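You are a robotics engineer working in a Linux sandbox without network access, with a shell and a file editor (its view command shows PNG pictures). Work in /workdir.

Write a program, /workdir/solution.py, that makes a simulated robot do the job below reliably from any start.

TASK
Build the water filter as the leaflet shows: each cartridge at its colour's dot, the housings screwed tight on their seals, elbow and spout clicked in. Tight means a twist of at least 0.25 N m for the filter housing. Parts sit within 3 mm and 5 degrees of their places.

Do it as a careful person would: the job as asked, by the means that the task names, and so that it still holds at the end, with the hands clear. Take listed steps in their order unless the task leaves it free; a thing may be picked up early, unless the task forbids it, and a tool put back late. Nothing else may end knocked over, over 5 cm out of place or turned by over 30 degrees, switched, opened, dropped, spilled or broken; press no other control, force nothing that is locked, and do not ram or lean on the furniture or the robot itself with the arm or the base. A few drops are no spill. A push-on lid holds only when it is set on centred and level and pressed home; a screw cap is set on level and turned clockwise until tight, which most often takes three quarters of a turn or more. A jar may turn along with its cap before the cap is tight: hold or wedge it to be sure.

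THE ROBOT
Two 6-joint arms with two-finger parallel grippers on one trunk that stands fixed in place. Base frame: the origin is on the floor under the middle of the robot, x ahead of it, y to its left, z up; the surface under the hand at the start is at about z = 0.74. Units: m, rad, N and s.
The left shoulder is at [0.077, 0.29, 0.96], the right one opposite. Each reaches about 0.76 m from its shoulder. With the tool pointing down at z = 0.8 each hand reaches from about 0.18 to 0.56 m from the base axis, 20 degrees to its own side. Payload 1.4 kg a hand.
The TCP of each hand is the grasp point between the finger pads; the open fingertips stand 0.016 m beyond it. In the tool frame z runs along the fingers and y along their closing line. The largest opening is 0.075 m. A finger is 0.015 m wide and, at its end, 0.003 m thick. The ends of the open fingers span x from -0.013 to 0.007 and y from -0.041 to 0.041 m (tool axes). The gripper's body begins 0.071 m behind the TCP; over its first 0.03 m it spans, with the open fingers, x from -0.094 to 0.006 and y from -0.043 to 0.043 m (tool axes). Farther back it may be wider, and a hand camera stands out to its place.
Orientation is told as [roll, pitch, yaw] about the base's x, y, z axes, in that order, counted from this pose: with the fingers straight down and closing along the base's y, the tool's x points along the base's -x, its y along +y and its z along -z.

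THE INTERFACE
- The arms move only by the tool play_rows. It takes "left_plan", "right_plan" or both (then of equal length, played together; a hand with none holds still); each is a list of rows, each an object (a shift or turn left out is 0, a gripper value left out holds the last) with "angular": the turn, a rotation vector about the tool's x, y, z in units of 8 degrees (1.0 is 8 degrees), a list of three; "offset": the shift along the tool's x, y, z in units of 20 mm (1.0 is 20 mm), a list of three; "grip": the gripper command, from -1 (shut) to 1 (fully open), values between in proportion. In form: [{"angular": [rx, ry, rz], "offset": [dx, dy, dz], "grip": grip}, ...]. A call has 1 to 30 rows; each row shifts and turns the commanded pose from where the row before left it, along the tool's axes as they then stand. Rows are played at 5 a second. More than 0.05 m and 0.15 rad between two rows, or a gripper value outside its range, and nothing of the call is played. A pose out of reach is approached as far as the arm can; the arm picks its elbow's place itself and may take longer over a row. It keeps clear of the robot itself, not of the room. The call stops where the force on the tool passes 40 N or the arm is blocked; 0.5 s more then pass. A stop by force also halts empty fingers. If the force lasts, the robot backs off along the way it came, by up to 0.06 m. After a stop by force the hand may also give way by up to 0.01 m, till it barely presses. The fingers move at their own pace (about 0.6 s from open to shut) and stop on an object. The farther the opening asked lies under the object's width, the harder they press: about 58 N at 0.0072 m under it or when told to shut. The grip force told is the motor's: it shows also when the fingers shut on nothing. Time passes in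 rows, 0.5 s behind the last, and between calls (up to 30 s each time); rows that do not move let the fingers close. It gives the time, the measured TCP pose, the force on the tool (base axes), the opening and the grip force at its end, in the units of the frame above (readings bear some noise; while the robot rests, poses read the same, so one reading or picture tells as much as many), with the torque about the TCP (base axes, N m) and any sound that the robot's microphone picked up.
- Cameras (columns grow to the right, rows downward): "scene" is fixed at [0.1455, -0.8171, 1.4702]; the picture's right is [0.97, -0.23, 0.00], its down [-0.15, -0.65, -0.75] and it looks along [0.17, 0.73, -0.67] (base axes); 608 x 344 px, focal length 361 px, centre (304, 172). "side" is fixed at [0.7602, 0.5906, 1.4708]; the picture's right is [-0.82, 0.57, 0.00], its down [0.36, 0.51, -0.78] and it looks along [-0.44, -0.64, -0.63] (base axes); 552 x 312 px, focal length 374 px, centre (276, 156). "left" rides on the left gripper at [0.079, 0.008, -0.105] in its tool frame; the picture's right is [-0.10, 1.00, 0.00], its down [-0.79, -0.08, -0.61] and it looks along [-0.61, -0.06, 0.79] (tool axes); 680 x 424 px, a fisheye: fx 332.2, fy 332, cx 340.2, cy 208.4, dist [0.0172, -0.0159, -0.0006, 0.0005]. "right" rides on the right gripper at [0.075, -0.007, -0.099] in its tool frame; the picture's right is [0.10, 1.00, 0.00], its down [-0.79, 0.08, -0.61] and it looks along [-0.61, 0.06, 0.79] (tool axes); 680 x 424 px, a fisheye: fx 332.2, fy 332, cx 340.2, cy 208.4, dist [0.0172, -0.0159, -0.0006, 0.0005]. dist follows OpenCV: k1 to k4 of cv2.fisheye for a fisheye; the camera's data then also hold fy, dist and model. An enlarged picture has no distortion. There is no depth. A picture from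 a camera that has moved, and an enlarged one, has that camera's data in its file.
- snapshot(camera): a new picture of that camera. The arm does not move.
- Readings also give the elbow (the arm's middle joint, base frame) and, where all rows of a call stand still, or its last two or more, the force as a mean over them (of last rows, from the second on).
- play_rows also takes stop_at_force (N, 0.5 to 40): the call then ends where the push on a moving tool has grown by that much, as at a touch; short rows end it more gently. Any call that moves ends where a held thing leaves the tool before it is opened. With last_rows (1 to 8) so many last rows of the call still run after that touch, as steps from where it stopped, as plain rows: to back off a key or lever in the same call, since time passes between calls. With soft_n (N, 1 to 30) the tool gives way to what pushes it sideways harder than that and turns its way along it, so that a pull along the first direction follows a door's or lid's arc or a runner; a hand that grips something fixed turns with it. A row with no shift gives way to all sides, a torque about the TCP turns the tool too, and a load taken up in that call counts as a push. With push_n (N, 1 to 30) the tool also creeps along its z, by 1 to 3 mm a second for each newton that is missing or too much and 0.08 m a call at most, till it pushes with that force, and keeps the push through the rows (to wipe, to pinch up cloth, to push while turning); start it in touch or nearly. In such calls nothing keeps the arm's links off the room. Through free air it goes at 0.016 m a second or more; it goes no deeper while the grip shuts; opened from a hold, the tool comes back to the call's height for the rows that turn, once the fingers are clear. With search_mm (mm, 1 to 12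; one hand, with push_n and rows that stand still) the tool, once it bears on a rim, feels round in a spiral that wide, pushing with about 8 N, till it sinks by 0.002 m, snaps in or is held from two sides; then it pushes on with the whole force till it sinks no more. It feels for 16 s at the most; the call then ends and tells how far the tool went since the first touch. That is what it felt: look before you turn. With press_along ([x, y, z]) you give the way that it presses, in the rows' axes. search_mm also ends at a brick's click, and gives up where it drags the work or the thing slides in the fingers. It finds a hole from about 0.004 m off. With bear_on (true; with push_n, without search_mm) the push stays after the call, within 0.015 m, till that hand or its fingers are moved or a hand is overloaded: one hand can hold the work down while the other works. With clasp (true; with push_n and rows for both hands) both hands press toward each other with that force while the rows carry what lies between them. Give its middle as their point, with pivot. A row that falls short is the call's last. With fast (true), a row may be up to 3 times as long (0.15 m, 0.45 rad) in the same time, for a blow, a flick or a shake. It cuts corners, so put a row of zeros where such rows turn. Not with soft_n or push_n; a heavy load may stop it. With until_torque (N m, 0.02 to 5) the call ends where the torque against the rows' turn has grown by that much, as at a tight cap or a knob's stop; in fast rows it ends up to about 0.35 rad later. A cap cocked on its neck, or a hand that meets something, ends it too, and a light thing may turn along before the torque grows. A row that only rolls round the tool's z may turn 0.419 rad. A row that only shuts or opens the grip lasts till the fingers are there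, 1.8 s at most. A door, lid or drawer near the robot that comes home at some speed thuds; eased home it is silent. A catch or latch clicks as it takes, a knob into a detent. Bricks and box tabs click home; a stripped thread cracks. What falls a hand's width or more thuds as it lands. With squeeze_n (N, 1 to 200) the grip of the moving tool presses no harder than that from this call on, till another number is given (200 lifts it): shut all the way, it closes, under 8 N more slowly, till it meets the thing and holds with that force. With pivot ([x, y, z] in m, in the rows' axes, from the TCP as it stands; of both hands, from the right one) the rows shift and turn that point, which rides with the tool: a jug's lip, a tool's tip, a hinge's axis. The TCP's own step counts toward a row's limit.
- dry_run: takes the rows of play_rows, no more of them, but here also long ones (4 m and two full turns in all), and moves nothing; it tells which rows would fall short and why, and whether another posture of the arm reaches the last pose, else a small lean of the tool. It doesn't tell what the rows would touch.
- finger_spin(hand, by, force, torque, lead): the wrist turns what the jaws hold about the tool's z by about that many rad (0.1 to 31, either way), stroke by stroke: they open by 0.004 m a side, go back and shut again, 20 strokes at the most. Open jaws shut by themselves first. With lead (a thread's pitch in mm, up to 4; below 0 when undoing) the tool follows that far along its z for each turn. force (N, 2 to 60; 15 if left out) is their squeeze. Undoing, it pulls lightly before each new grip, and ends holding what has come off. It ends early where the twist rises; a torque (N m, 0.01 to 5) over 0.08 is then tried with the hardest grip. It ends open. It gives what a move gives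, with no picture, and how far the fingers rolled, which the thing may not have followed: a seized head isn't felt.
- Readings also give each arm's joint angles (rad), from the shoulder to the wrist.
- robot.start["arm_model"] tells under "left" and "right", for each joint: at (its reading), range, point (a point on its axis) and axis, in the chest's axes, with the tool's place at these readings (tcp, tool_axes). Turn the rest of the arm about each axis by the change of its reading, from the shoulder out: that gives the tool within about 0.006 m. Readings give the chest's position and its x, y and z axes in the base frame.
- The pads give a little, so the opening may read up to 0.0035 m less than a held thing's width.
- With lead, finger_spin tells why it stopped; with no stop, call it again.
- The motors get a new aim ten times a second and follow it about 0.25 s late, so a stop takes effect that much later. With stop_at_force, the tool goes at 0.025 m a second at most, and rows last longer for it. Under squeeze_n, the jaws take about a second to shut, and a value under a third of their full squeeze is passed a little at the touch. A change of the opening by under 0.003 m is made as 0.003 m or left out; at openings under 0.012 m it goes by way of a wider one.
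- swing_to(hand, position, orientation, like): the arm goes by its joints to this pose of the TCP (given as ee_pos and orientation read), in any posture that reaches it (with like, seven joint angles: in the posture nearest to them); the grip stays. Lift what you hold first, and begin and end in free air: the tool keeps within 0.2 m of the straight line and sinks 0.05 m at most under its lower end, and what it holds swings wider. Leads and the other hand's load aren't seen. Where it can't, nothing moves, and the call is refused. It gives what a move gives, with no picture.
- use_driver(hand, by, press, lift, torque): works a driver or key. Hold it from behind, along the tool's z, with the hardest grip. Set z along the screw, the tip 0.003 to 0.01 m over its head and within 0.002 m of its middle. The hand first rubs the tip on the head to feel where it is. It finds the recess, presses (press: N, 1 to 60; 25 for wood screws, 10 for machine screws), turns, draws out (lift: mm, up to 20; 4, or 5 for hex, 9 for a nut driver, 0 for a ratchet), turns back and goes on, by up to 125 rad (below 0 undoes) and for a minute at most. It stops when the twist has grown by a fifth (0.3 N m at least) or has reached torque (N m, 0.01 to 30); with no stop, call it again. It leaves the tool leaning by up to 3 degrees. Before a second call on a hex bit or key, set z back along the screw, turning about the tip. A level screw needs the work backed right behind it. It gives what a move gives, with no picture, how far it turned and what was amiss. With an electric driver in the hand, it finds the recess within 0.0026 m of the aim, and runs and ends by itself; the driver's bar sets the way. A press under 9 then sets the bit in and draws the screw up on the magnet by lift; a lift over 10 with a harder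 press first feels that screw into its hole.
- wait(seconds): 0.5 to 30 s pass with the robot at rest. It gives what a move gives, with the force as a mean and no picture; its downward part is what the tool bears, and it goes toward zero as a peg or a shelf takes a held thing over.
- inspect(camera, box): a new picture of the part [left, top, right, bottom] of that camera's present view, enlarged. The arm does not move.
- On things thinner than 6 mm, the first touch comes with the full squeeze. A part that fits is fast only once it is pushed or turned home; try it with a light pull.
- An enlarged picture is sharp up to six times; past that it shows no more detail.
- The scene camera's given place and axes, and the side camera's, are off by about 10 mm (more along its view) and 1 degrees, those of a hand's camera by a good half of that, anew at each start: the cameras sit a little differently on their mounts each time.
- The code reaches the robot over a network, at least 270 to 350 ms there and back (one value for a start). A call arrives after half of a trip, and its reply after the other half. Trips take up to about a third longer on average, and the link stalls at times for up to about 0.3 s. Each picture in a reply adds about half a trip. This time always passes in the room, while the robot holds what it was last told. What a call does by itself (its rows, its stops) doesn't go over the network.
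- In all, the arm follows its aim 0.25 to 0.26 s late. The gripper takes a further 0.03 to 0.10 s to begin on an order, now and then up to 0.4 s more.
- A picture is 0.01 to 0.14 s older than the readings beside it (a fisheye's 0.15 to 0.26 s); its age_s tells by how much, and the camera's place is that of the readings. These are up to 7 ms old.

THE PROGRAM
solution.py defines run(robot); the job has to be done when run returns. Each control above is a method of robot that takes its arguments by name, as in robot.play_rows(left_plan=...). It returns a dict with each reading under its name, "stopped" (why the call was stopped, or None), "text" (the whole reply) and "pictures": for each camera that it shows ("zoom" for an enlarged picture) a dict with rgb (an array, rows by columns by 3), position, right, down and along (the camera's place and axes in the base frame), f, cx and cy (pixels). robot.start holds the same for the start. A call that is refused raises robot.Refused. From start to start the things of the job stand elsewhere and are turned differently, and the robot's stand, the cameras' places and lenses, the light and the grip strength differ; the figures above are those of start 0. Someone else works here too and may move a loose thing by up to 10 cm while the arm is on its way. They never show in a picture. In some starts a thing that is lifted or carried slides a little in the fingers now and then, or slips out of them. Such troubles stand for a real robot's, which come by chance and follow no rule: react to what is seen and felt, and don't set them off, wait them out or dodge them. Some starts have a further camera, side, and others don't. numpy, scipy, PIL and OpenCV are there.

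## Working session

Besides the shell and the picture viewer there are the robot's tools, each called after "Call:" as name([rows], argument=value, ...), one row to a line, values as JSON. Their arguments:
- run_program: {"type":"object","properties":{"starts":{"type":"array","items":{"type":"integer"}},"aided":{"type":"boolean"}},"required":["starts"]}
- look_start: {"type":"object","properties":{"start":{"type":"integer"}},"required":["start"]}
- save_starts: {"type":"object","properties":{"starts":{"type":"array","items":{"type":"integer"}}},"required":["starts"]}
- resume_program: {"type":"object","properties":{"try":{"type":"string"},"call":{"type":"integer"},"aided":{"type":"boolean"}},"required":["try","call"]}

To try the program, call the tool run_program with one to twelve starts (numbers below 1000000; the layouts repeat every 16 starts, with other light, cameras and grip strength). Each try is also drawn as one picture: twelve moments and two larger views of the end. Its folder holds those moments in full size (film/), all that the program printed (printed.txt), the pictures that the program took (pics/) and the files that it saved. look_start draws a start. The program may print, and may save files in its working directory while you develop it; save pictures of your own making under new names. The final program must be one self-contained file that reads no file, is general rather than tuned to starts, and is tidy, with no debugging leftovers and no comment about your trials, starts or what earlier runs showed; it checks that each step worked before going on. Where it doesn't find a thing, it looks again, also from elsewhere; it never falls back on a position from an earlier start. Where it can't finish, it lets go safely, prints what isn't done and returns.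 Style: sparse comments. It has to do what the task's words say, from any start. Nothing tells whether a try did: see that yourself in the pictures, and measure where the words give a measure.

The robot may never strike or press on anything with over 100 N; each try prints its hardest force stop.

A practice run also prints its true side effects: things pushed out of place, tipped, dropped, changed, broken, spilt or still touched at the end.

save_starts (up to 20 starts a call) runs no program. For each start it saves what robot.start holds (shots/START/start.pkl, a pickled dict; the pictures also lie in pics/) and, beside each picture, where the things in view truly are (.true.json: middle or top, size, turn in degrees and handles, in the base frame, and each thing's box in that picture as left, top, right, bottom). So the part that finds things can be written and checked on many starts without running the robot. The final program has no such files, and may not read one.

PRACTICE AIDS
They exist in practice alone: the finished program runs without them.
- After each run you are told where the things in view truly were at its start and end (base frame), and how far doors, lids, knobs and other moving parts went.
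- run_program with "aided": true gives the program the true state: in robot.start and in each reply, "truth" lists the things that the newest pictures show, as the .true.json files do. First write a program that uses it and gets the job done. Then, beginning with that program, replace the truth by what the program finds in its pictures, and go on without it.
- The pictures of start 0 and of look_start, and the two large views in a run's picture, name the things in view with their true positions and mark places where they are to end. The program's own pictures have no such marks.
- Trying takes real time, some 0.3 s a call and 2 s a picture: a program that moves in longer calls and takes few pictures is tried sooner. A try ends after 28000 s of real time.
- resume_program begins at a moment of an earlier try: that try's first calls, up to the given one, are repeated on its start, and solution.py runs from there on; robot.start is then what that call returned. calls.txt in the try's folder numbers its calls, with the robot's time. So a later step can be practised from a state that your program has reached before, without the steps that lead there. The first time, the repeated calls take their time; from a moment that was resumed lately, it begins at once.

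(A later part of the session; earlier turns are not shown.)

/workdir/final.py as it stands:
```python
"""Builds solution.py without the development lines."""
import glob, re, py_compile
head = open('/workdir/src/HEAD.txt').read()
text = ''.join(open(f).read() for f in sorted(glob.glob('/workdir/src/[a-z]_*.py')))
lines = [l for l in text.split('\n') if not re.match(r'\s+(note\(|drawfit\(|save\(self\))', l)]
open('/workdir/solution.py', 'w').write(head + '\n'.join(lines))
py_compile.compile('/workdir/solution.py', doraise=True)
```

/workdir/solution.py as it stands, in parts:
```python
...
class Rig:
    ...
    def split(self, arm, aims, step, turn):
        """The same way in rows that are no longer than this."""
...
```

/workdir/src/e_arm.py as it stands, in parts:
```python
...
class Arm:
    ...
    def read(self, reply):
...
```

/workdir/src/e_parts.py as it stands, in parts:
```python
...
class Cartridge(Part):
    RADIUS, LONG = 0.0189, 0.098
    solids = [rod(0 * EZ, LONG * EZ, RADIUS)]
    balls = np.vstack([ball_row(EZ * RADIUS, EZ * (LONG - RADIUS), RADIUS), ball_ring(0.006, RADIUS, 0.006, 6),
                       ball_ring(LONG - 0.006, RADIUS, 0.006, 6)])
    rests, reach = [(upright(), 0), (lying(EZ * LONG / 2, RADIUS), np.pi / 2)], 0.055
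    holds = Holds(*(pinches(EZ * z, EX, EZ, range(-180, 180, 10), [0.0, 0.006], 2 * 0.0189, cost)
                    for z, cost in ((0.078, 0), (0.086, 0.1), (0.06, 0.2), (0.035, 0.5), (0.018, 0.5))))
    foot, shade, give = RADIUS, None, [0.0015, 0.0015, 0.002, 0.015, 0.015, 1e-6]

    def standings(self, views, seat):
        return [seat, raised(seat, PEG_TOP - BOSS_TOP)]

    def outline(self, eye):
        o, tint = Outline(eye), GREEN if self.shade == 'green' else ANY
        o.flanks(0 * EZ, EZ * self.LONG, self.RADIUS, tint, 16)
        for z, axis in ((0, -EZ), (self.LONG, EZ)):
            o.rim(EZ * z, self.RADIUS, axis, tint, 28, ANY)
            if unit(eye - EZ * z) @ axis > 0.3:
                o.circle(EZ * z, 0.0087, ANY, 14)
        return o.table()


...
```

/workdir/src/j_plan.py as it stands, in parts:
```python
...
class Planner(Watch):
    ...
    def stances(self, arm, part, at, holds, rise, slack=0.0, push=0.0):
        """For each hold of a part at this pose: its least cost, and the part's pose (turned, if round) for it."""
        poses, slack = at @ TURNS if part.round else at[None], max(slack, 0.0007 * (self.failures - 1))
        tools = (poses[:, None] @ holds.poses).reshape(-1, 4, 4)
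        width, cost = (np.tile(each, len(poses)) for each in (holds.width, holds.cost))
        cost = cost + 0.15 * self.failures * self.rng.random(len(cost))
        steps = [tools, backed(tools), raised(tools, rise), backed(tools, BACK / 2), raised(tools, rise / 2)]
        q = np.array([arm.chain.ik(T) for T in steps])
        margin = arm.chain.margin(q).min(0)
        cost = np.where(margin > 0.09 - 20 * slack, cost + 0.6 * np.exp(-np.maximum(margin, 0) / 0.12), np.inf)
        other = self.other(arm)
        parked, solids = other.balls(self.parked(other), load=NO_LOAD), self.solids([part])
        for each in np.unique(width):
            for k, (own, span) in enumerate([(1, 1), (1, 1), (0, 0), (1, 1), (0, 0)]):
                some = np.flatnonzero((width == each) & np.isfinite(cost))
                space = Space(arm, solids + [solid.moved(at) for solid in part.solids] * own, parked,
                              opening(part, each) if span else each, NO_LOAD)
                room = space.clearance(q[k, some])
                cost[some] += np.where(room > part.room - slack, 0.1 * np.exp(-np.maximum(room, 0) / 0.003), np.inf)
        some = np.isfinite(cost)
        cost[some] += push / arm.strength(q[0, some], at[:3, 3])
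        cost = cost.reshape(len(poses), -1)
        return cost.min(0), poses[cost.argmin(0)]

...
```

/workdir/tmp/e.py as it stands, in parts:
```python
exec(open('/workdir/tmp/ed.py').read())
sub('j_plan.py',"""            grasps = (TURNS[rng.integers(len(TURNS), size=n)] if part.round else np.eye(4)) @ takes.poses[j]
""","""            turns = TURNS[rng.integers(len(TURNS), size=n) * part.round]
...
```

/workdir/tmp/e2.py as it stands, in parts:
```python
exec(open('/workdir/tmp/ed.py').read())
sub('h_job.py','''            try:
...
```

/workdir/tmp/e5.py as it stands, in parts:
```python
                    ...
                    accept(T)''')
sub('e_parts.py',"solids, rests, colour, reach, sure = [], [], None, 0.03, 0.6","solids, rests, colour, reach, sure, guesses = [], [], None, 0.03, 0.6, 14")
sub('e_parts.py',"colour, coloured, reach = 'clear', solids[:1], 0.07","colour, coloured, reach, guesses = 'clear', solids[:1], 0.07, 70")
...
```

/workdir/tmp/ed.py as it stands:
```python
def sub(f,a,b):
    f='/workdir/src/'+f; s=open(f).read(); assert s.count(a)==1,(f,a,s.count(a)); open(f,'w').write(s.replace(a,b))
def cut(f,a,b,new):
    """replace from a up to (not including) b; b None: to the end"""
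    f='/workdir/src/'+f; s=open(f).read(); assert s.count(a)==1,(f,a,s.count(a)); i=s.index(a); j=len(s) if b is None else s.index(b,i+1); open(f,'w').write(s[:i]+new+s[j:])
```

```bash
cd /workdir && python - <<'E'
exec(open('tmp/ed.py').read())
sub('j_plan.py',"""            for k, (own, span) in enumerate([(1, 1), (1, 1), (0, 0), (1, 1), (0, 0)]):
""","""            for k, (own, span) in enumerate([(holds is not self.present, 1), (1, 1), (0, 0), (1, 1), (0, 0)]):
""".replace("holds is not self.present","len(holds.cost) > 1"))
sub('e_parts.py',"    foot, shade, give = RADIUS, None, [","    squeeze, foot, shade, give = 55, RADIUS, None, [")
E
cat src/g_map.py src/g_cal.py src/b_cam.py
```

```text
# ---------------------------------------------------------------- finding things on the table

# Each colour: its tint against the table's, and the range in which that begins to count.
# Clear plastic is bluish and pale; a shadow is bluish too, but dark.
COLOURS = {'red': (RED, 0.2, 0.6), 'blue': (BLUE, 0.2, 0.6), 'wood': (WOOD, 0.05, 0.3),
           'bluish': (BLUE, -0.04, 0.12), 'milky': (BLUE + 0.15 * LIGHT, -0.1, 0.25), 'pale': (BLUE + 0.6 * LIGHT, -0.4, 0.5)}


class Chart:
    """Level maps of the work area, put together from several pictures."""
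    STEP, LEVELS = 0.003, TABLE + np.array([0.002, 0.01, 0.02, 0.028, 0.098, 0.114])
    X, Y = np.arange(0.09, 0.84, STEP), np.arange(-0.72, 0.72, STEP)

    def __init__(self, views):
        self.views = []
        self.sums = np.zeros((len(self.LEVELS), len(self.X), len(self.Y), 3 + len(COLOURS)), np.float32)
        self.add(views)

    def add(self, views):
        for view in views:
            uv, weight = self.cells(view, TABLE)
            light = np.log(sample(view.soft, uv) + 8)[weight > 0.1]
            view.table = np.median(light, 0) if len(light) > 200 else np.log(np.median(view.soft, (0, 1)) + 8)
            edges = view.edges()
            for z, sums in zip(self.LEVELS, self.sums):
                uv, weight = self.cells(view, z, 1)
                shown = weight > 0
                if shown.any():
                    a, b = (unit(np.gradient(uv, axis=k)[shown]) for k in (0, 1))
                    xx, xy, yy = sample(edges, uv[shown]).T
                    form = lambda a, b: (xx * a[:, 0] * b[:, 0] + yy * a[:, 1] * b[:, 1]
                                         + xy * (a[:, 0] * b[:, 1] + a[:, 1] * b[:, 0]))
                    colour = np.log(sample(view.soft, uv[shown]) + 8) - view.table
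                    maps = [np.ones(len(a)), form(a, a) - form(b, b), 2 * form(a, b)]
                    maps += [ramp(colour @ tint, low, high) for tint, low, high in COLOURS.values()]
                    sums[shown] += (np.array(maps) * weight[shown]).T
            self.views.append(view)

    def cells(self, view, z, every=6):
        x, y = self.X[::every], self.Y[::every]
        world = np.stack(np.broadcast_arrays(x[:, None], y, z), -1)
        p = apply(inv(view.T), world)
        depth = lengths(p)
        uv = view.pixel(p)
        steep = (view.T[2, 3] - z) / depth
        return uv, view.clear(uv, depth) * np.minimum(1, 0.35 / depth) ** 2 * np.clip(2 * steep - 0.6, 0, 1)

    def layer(self, level, name):
        """The pictures' mean at a level: of the direction of edges (as a doubled angle), or of a colour."""
        sums = self.sums[level]
        return sums[..., 1 + ['cos', 'sin', *COLOURS].index(name)] / (sums[..., 0] + 0.15)

    def match(self, thing, T, colour):
        """For each cell: how well the maps agree with the thing standing there as T has it at the origin."""
        rows = thing.outline(apply(inv(T), [0, 0, 3.0]))
        p, t = apply(T, rows[:, :3]), rows[:, 3:6] @ T[:3, :3].T
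        level = np.abs(self.LEVELS - np.median(p[rows[:, 12] > 0, 2])).argmin()
        keep = (rows[:, 12] > 0) & (np.abs(p[:, 2] - self.LEVELS[level]) < 0.022)
        n = int(thing.reach / self.STEP) + 8
        at, angle = tuple(np.round(p[keep, :2].T / self.STEP).astype(int) + n), 2 * np.arctan2(t[keep, 1], t[keep, 0])
        fit = lambda name, kernel: cv2.filter2D(self.layer(level, name), -1, kernel.astype(np.float32),
                                                borderType=cv2.BORDER_CONSTANT)
        cos, sin = np.zeros((2, 2 * n + 1, 2 * n + 1))
        np.add.at(cos, at, -np.cos(angle) / len(angle))
        np.add.at(sin, at, -np.sin(angle) / len(angle))
        score = fit('cos', cos) + fit('sin', sin)
        if not colour:
            return score
        s = np.arange(-n, n + 1) * self.STEP
        cells = np.stack(np.broadcast_arrays(s[:, None], s, apply(T, thing.middle)[2]), -1)
        d = np.min([solid.moved(T).distance(cells) for solid in thing.coloured], 0)
        core, ring, side = d < 0.001, (d > 0.004) & (d < 0.018), cells[..., :2] @ unit(T[:2, 0])
        around = np.maximum(*[fit(colour, half / half.sum()) for half in (ring & (side > 0), ring & (side < 0))])
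        return np.maximum(fit(colour, core / core.sum()) - around + 0.03, 0) * np.maximum(score + 0.15, 0)

    def guesses(self, thing, free=True):
        """The likeliest poses of a thing by each of its colours, best first; the free cells may change on the way."""
        poses = [spin(np.linspace(-turn, turn, int(2 * turn * thing.reach / 0.006) + 1)) @ rest for rest, turn in thing.rests]
        for colour in thing.colours:
            best = np.zeros((len(poses), len(self.X), len(self.Y)))
            index = best.astype(int)
            for n, turns in enumerate(poses):
                for k, T in enumerate(turns):
                    score = self.match(thing, T, colour)
                    index[n][score > best[n]], best[n] = k, np.maximum(score, best[n])
            for _ in range(thing.guesses):
                best *= free
                k, i, j = np.unravel_index(best.argmax(), best.shape)
                yield float(best[k, i, j]), shift([self.X[i], self.Y[j], 0]) @ poses[k][index[k][i, j]]
                best[k, np.hypot(self.X[:, None] - self.X[i], self.Y - self.Y[j]) < min(0.7 * thing.reach + 0.01, 0.06)] = 0


def shown_points(view, T, outline):
    X = inv(view.T) @ T
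    return place_outline(view, X, outline(inv(X)[:3, 3]))[2].sum() * min(1, 0.3 / norm(X[:3, 3]))


def find_base(views):
    """The base's pose as one of the pictures has it, or None."""
    best = 0.5, None
    for guess in [T @ spin(flip) for _, T in Chart(views).guesses(Base('base')) for flip in (0, np.pi)]:
        for view in sorted(views, key=lambda v: -shown_points(v, guess, base_outline))[:3]:
            for yaw in (0, -0.08, 0.08):
                X, fit = sight_base(view, guess @ spin(yaw))
                if fit.count > 100 and fit.share > best[0]:
                    T = view.T @ X
                    best = fit.share, shift([*T[:2, 3], TABLE]) @ spin(np.arctan2(T[1, 0], T[0, 0]))
        if best[0] > 0.8:
            break
    return best[1]


def sight(thing, view, T, spread):
    """A fit of one picture that moves a lying thing along the table; the rest is the camera's error."""
    middle = shift(apply(T, thing.middle))
    before, after = inv(view.T) @ middle, inv(middle) @ T
    fit = Fit([(view, thing.outline, lambda x: before @ nudge(x) @ after)],
              [spread, spread, 0.0012, 0.006, 0.006, min(spread / thing.reach, 0.15)])
    reach = np.clip(2.5 * spread * 332 / norm(before[:3, 3]), 4, 16)
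    return fit.search(reach).search(reach / 2).refine((2, 2))


def locate(thing, views, T, spread=0.005, most=4):
    """How well the pictures show a thing that lies about at T, and where they have it."""
    shown = np.array([shown_points(view, T, thing.outline) for view in views])
    best = [views[k] for k in np.argsort(-shown)[:most] if shown[k] > max(0.4 * shown.max(), 8)]
    if not best:
        return 0.0, T
    for _ in range(3):
        fits = [sight(thing, view, T, spread) for view in best]
        x, share = np.array([fit.x for fit in fits]), np.array([fit.share for fit in fits])
        agree = np.ones(len(fits))
        for _ in range(3):
            weight = share ** 4 * agree + 1e-9
            mean = weight @ x / weight.sum()
            agree = 1 / (1 + (lengths((x - mean) * [1, 1, 0, 0, 0, thing.reach]) / 0.006) ** 4)
        middle = shift(apply(T, thing.middle))
        T = middle @ flat_move(mean[[0, 1, 5]]) @ inv(middle) @ T
        if norm(mean * [1, 1, 0, 0, 0, thing.reach]) < 0.6 * spread:
            break
    return float(np.mean(share * agree)), T


def locate_near(thing, views, T):
    """The same, where the thing may lie a little way off T or the other way round."""
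    middle, lies = shift(apply(T, thing.middle)), abs(T[2, 2]) < 0.5
    along = thing.reach * unit(T[:3, 2 if lies else 0] * [1, 1, 0])
    moves = [shift(far * along) @ spin(turn, EZ if lies else EX) for turn in (0, np.pi) for far in (0, -0.25, 0.25)]
    return max((locate(thing, views, middle @ move @ inv(middle) @ T) for move in moves), key=lambda found: found[0])


def red_ring(views, T, points):
    """The pose near T in which these points of a ring fall on red in all the pictures."""
    rng, maps = np.random.default_rng(0), []
    for view in views:
        red = np.log(view.soft + 8) @ np.float32(RED)
        maps.append(cv2.distanceTransform(np.uint8(red < np.median(red) + 0.35), cv2.DIST_L2, 3) / view.f[0])
    x = rng.normal(size=(4000, 6)) * [0.008, 0.008, 0.006, 0.25, 0.25, 0]
    for far in np.geomspace(0.005, 0.0015, 6):
        poses, cost = T @ nudge(x), 0
        for view, distances in zip(views, maps):
            p = apply(inv(view.T) @ poses, points)
            uv, depth = view.pixel(p), lengths(p)
            cost += np.where(view.clear(uv, depth), np.minimum(sample(distances, uv) * depth / far, 1), 0.5).mean(1)
        best = x[np.argsort(cost)[:30]]
        x = np.vstack([best, best[rng.integers(30, size=1500)] + rng.normal(size=(1500, 6)) * far * [0.4, 0.4, 0.4, 15, 15, 0]])
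    return T @ nudge(best[0])


def colour_at(views, points):
    """The middling colour of these points against the table's."""
    seen = [np.zeros((1, 3))]
    for view in views:
        p = apply(inv(view.T), points)
        uv, depth = view.pixel(p), lengths(p)
        ok = view.clear(uv, depth) & (depth < 0.5)
        if ok.any():
            seen.append(np.log(sample(view.soft, uv[ok]) + 8) - view.table)
    return np.median(np.vstack(seen), 0)


def colour_names(colours):
    """Which of three colours is the green, the white and the black one."""
    green = int(np.argmax([c @ GREEN for c in colours]))
    white = max((k for k in range(3) if k != green), key=lambda k: colours[k].sum())
    return ['green' if k == green else 'white' if k == white else 'black' for k in range(3)]


def footprint(things, margin=0.0):
    """The cells of a chart that these things stand on."""
    cells = np.stack(np.broadcast_arrays(Chart.X[:, None], Chart.Y, TABLE + 0.004), -1)
    taken = np.zeros(cells.shape[:2], bool)
    for thing in things:
        for solid in thing.solids:
            solid = solid.moved(thing.T)
            cells[..., 2] = solid.T[2, 3]
            taken |= solid.distance(cells) < margin
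    return taken


def behind(outline, T, things, grow=0.001):
    """The outline of a thing at T, less what these things hide."""
    rods = [solid.moved(inv(T) @ thing.T) for thing in things for solid in thing.solids if len(solid.half) == 2]

    def shape(eye):
        rows = outline(eye)
        for solid in rods:
            a, b = apply(solid.T, [-EZ * solid.half[1], EZ * solid.half[1]])
            rows[hidden(rows[:, :3], eye, a, b, solid.half[0] + grow), 12] = 0
        return rows
    return shape


# ---------------------------------------------------------------- calibration

def flat_move(x):
    """A shift along the table and a turn about the upright."""
    return pose(rot(EZ * x[2]), (x[0], x[1], 0))


def root(info):
    values, vectors = np.linalg.eigh(info)
    return np.sqrt(np.maximum(values, 0))[:, None] * vectors.T


def twist(T):
    return np.concatenate([T[..., :3, 3], rotvec(T)], -1)


def fit_mount(arm, views):
    """Where the camera sits on the hand, from the outline of the open fingers."""
    tool = inv(arm.mount)
    for view in views:
        view.blocked[:] = 9
    terms = [(v, lambda eye, v=v: finger_outline(eye, v.width), lambda x: nudge(x) @ tool) for v in views]
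    fits = []
    for depth in (0.0, -0.007, 0.007):
        fit = Fit(terms, [0.006] * 3 + [0.006] * 3, [0, 0, depth, 0, 0, 0])
        fit.coarse(40, together=True)
        fits.append(fit.refine((10, 8, 6, 4, 3, 2)))
    best = max(fits, key=lambda fit: fit.share)
    arm.mount = inv(nudge(best.x) @ tool)
    arm.fingers = arm.mount.copy(), best.info / len(views) + np.diag(best.spread ** -2)
    for view in views:
        block_gripper(view, inv(arm.mount), view.width)
    return best.share


def camera_pose(view):
    arm = view.arm
    return arm.chain.fk(view.reading + arm.error(view.reading, view.sense)) @ arm.mount


def sight_base(view, base, doubt=1.0):
    """The base's pose in one camera's frame, with the fit that tells how sure it is."""
    X = inv(camera_pose(view)) @ base
    fit = Fit([(view, base_outline, lambda x: nudge(x) @ X)], np.array([0.008] * 3 + [0.05] * 3) * doubt)
    if doubt > 0.3:
        fit.coarse(40 * doubt, 3)
    fit.refine((10, 8, 6, 4, 3, 2, 2) if doubt > 0.3 else (5, 4, 3, 2, 2))
    return nudge(fit.x) @ X, fit


def calibrate(arms, sightings, base):
    """Joint errors, camera mounts and the base's pose that best explain (view, base in camera, info)."""
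    per_arm = np.r_[[0.012] * 3, 0.035, 0.035, 0.045, 1e-6, 0.0007, 0.0007, [0.003] * 3,
                    0.0015, 0.0015, 0.002, 0.004, 0.004, 1e-6, [0.01] * 6, [0.0008] * 6]
    spread = np.r_[per_arm, per_arm, 0.05, 0.05, 0.3]
    floor = np.diag([0.0004] * 3 + [0.002] * 3) ** 2
    sets = []
    for arm in arms:
        own = [s for s in sightings if s[0].arm is arm]
        q = np.array([s[0].reading for s in own]).reshape(-1, 6)
        weights = [root(np.linalg.inv(np.linalg.inv(s[2] + 100 * np.eye(6)) + floor)) for s in own]
        sense, found = np.array([s[0].sense for s in own]), np.array([s[1] for s in own])
        sets.append((q, arm.weight_torque(q) if own else q, sense, found, np.array(weights)))

    def misses(x):
        prior, seen = [(x / spread)[-3:]], [np.zeros((0, 6))]
        for arm, e, (q, torque, sense, found, weights) in zip(arms, x[:-3].reshape(2, -1), sets):
            prior += [e[:18] / per_arm[:18], root(arm.fingers[1]) @ e[18:24], e[24:] / per_arm[24:]]
            if len(q):
                true = q + e[:6] + (FLEX + e[6:12]) * torque - (BACKLASH + e[24:]) * sense
                tool = arm.footing(e[12:18]) @ arm.motors.fk(true)
                X = nudge(e[18:24]) @ inv(tool @ arm.fingers[0]) @ base @ flat_move(x[-3:])
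                seen.append((weights @ twist(X @ inv(found))[..., None])[..., 0])
        return np.concatenate(prior), np.vstack(seen)

    x = np.zeros(len(spread))
    for scale in (1e5, 1e3, 100, 30, 15, 15):
        prior, r = misses(x)
        flat = lambda prior, seen: np.r_[prior, (seen / np.sqrt(1 + dot(r, r) / scale)[:, None]).ravel()]
        J = np.stack([(flat(*misses(x + d)) - flat(prior, r)) * 1e3 for d in np.diag(spread * 1e-3)], 1)
        x = x - spread * np.linalg.solve(J.T @ J, J.T @ flat(prior, r))
    for arm, e in zip(arms, x[:-3].reshape(2, -1)):
        arm.offset, arm.flex, arm.backlash = e[:6], FLEX + e[6:12], np.maximum(BACKLASH + e[24:], 0)
        arm.mount = arm.fingers[0] @ inv(nudge(e[18:24]))
        arm.chain = Chain(arm.model, arm.footing(e[12:18]) @ arm.chest)
    return base @ flat_move(x[-3:])


# ---------------------------------------------------------------- pictures

class View:
    """A picture with its lens; T is the camera's pose as read."""

    def __init__(self, pic):
        self.rgb = np.asarray(pic['rgb'])
        self.h, self.w = self.rgb.shape[:2]
        self.f = np.array([pic['f'], pic.get('fy', pic['f'])], float)
        self.c = np.array([pic['cx'], pic['cy']], float) - 0.5
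        self.k = np.array(pic['dist'], float) if pic.get('model') == 'fisheye' else None
        R = np.array([pic['right'], pic['down'], pic['along']], float).T
        self.T = pose(Rotation.from_matrix(R).as_matrix(), pic['position'])
        self.zoom = max(1.0, self.f[0] / 332) if self.k is None else 1.0
        self.blocked = np.full((self.h, self.w), 9.0, np.float16)

    @property
    @lru_cache(4)
    def soft(self):
        return cv2.GaussianBlur(self.rgb.astype(np.float32), (0, 0), 0.7)

    def slopes(self, blur):
        img = cv2.GaussianBlur(self.soft, (0, 0), blur)
        gx, gy = (cv2.Sobel(img, cv2.CV_32F, a, 1 - a, scale=blur / 4) for a in (1, 0))
        return gx, gy, img @ np.float32(LIGHT)

    def edges(self):
        """The strength of sharp edges round each pixel, as a tensor of their directions."""
        gx, gy = (cv2.Sobel(self.soft, cv2.CV_32F, a, 1 - a, scale=0.25) for a in (1, 0))
        tensor = np.dstack([each @ np.float32(LIGHT) for each in (gx * gx, gx * gy, gy * gy)])
        size = tensor[..., 0] + tensor[..., 2] + 1e-6
        sharp = np.sqrt(size) - cv2.erode(np.sqrt(size), np.ones((5, 5), np.uint8))
        worth = ramp(sharp / (0.7 + self.grain() + 0.01 * self.soft @ np.float32(LIGHT)), 0.6, 2.5)
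        return cv2.GaussianBlur(tensor * (worth / size)[..., None], (0, 0), 1.5)

    @lru_cache(4)
    def grain(self):
        step = self.soft[::5, 2:] - self.soft[::5, :-2]
        return float(np.sqrt(np.median((step * step).mean(-1))))

    def clear(self, uv, depth):
        """Whether points lie in the picture and nothing known stands before them."""
        u, v = np.round(uv[..., 0]).astype(int), np.round(uv[..., 1]).astype(int)
        ok = (u > 2) & (v > 2) & (u < self.w - 3) & (v < self.h - 3)
        if self.k is not None:
            ok &= lengths(uv - self.c) < 1.06 * self.f[0]
        return ok & (depth < self.blocked[np.clip(v, 0, self.h - 1), np.clip(u, 0, self.w - 1)])

    def bend(self, th):
        t = th * th
        return th * (1 + t * (self.k[0] + t * (self.k[1] + t * (self.k[2] + t * self.k[3]))))

    def pixel(self, p):
        """Pixels of points in the camera's frame."""
        if self.k is None:
            return self.c + self.f * p[..., :2] / np.maximum(p[..., 2:], 1e-4)
        r = np.hypot(p[..., 0], p[..., 1]) + 1e-12
        th = np.arctan2(r, p[..., 2])
        d = np.where(th < 1.4, self.bend(np.minimum(th, 1.4)), 3.0)
        return self.c + self.f * p[..., :2] * (d / r)[..., None]

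    def ray(self, uv):
        m = (np.asarray(uv, float) - self.c) / self.f
        if self.k is None:
            return unit(np.concatenate([m, np.ones_like(m[..., :1])], -1))
        d = lengths(m)[..., None] + 1e-12
        th = d.copy()
        for _ in range(6):
            th = th + (d - self.bend(th))
        return np.concatenate([m / d * np.sin(th), np.cos(th)], -1)

    def project(self, p):
        return self.pixel(apply(inv(self.T), p))

    def on_plane(self, uv, z):
        d = self.ray(uv) @ self.T[:3, :3].T
        return self.T[:3, 3] + d * (z - self.T[2, 3]) / np.minimum(d[..., 2:], -1e-3)
```

```bash
cd /workdir && python final.py && wc solution.py && (python -m pyflakes solution.py || echo nopyflakes) 2>&1 | head; cat > tmp/unused.py <<'E'
import ast,re,collections
src=open('/workdir/solution.py').read(); t=ast.parse(src)
words=collections.Counter(re.findall(r'[A-Za-z_]\w*',re.sub(r'""".*?"""','',src,flags=re.S)))
for n in ast.walk(t):
    if isinstance(n,(ast.FunctionDef,ast.ClassDef)) and words[n.name]<2: print('unused def',n.name)
used_attr={n.attr for n in ast.walk(t) if isinstance(n,ast.Attribute) and isinstance(n.ctx,ast.Load)}
loads={n.id for n in ast.walk(t) if isinstance(n,ast.Name) and isinstance(n.ctx,ast.Load)}
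for n in ast.walk(t):
    if isinstance(n,ast.Attribute) and isinstance(n.ctx,ast.Store) and n.attr not in used_attr: print('unused attr',n.attr,n.lineno)
    if isinstance(n,ast.ClassDef):
        for b in n.body:
            if isinstance(b,ast.FunctionDef) and b.name not in used_attr and not b.name.startswith('__'): print('unused method',n.name,b.name)
            if isinstance(b,ast.Assign):
                for m in ast.walk(b):
                    if isinstance(m,ast.Name) and isinstance(m.ctx,ast.Store) and m.id not in used_attr and m.id not in loads: print('unused cls attr',m.id)
    if isinstance(n,ast.FunctionDef):
        L={m.id for m in ast.walk(n) if isinstance(m,ast.Name) and isinstance(m.ctx,ast.Load)}
        for m in ast.walk(n):
            if isinstance(m,ast.Name) and isinstance(m.ctx,ast.Store) and m.id not in L and m.id!='_': print('unused local',n.name,m.id,m.lineno)
        for a in n.args.args:
            if a.arg not in L and a.arg!='self': print('unused arg',n.name,a.arg)
for b in t.body:
    if isinstance(b,ast.Assign):
        for m in ast.walk(b):
            if isinstance(m,ast.Name) and isinstance(m.ctx,ast.Store) and m.id not in loads: print('unused global',m.id)
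    if isinstance(b,(ast.Import,ast.ImportFrom)):
        for a in b.names:
            if (a.asname or a.name) not in loads: print('unused import',a.name)
print('long',[(i+1,len(l)) for i,l in enumerate(src.split('\n')) if len(l)>120])
E
python tmp/unused.py; grep -n "note\|drawfit\|save(\|true_of\|traceback" solution.py
```

```text
  2839  17129 136210 solution.py
python3.13: No module named pyflakes
nopyflakes
unused def run
unused def project
unused def on_plane
unused method View project
unused method View on_plane
unused arg standings views
unused arg standings views
unused arg standings views
unused arg standings views
unused local calibrate attempt 1812
unused attr force 718
unused attr moment 719
long [(781, 125), (903, 131), (953, 127), (1197, 122), (1476, 126), (1548, 126), (1560, 124), (1636, 128), (1699, 121), (2033, 123), (2046, 124), (2078, 121), (2106, 122), (2205, 148), (2209, 136), (2215, 133), (2257, 122), (2268, 123), (2282, 122), (2499, 122), (2613, 126), (2653, 128)]
```

```bash
cd /workdir && for n in 781 903 953 1197 1476 1548 1560 1636 1699 2033 2046 2078 2106 2205 2209 2215 2257 2268 2282 2499 2613 2653; do sed -n "${n}p" solution.py; done; grep -n "\.ray(\|\.project(\|on_plane" src/*.py
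```

```text
        d = [each - half for each, half in zip([x, y, z] if len(self.half) == 3 else [np.sqrt(x * x + y * y), z], self.half)]
        order = [k for k in np.argsort(joint_length(near - q) - 8 * np.minimum(free, room + 0.005))[:25] if free[k] > here + 0.003]
    poses = frame(-along, np.cross(closings[i], -along), points[k]) @ spin(angle, EY) @ shift(0.001 * EX - depth[:, None] * EZ)
    PIECES = [(EZ * 0.03, EZ * STRAIGHT, TUBE), (EZ * 0.001, EZ * STEM_LONG, STEM_R), (EZ * STEM_LONG, EZ * 0.03, COLLAR),
           'bluish': (BLUE, -0.04, 0.12), 'milky': (BLUE + 0.15 * LIGHT, -0.1, 0.25), 'pale': (BLUE + 0.6 * LIGHT, -0.4, 0.5)}
        poses = [spin(np.linspace(-turn, turn, int(2 * turn * thing.reach / 0.006) + 1)) @ rest for rest, turn in thing.rests]
                best[k, np.hypot(self.X[:, None] - self.X[i], self.Y - self.Y[j]) < min(0.7 * thing.reach + 0.01, 0.06)] = 0
        x = np.vstack([best, best[rng.integers(30, size=1500)] + rng.normal(size=(1500, 6)) * far * [0.4, 0.4, 0.4, 15, 15, 0]])
        known = [t for t in self.things if t.T is not None and t not in skip and all(a.held is not t for a in self.arms)]
        return [t for t in self.things if t not in (self.base, but) and t.T is not None and norm(t.T[:3, 3] - point) < 0.3]
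        fit.terms = [(view, outline, lambda x, k=k, view=view: inv(fit.error(x, k) @ view.T) @ fit.base @ flat_move(x[6:9]))
        spread = np.r_[0.002, 0.0008, 0.002, np.maximum([part.rock, 0.04, part.rock], part.roll * np.abs(before[2, :3]))]
            room = ball_gaps(apply(inv(swings), part.balls[:, :3]), part.balls[:, 3], BODY_BALLS[:, :3], BODY_BALLS[:, 3])
            i, j, k = rng.choice(len(gives.cost), n, p=chance(gives)), rng.choice(len(takes.cost), n, p=chance(takes)), rng.integers(len(q), size=n)
            steps = np.array([q[k], giver.chain.ik(backed(tools[k])), *(taker.chain.ik(backed(taken, d)) for d in (0, BACK, BACK / 3))])
            for a, b, giver_open, taker_open in ((0, 2, 0, 0), (0, 2, 0, 1), (0, 2, 1, 0), (1, 2, 1, 0), (0, 3, 0, 1), (0, 4, 0, 1)):
        found = found or self.meetings(giver, part, hold, part.holds.costing(self.by_way_of(taker, part, ends[giver])), 5)
        poses = shift(spots) @ spin(rng.uniform(0, 2 * np.pi, n)) @ rests @ spin(rng.uniform(0, 2 * np.pi, n) * part.round)
        costs = [sum(self.stances(arm, part, T, part.holds, 0.0, 0.001, 80)[0] for T in (part.T, self.base.T @ part.seat))
            self.bear(arm, blend(arm.T, raised(tool, max(before - step, min(before, 0) - 0.002)), [0.5, 1]), point, force)
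                stroke = [(r, max(z, 0.016) + 0.005), (r, z), (r, z - 0.003), (0.0265, min(z - 0.006, 0.016)), (0.0265, 0.01)]
            cost = 0.6 * np.exp(-np.maximum(margin, 0) / 0.12) - 300 * np.minimum(rub, 0.001) + 0.5 * joint_length(q[2] - arm.q)
src/b_cam.py:77:    def on_plane(self, uv, z):
src/b_cam.py:78:        d = self.ray(uv) @ self.T[:3, :3].T
```

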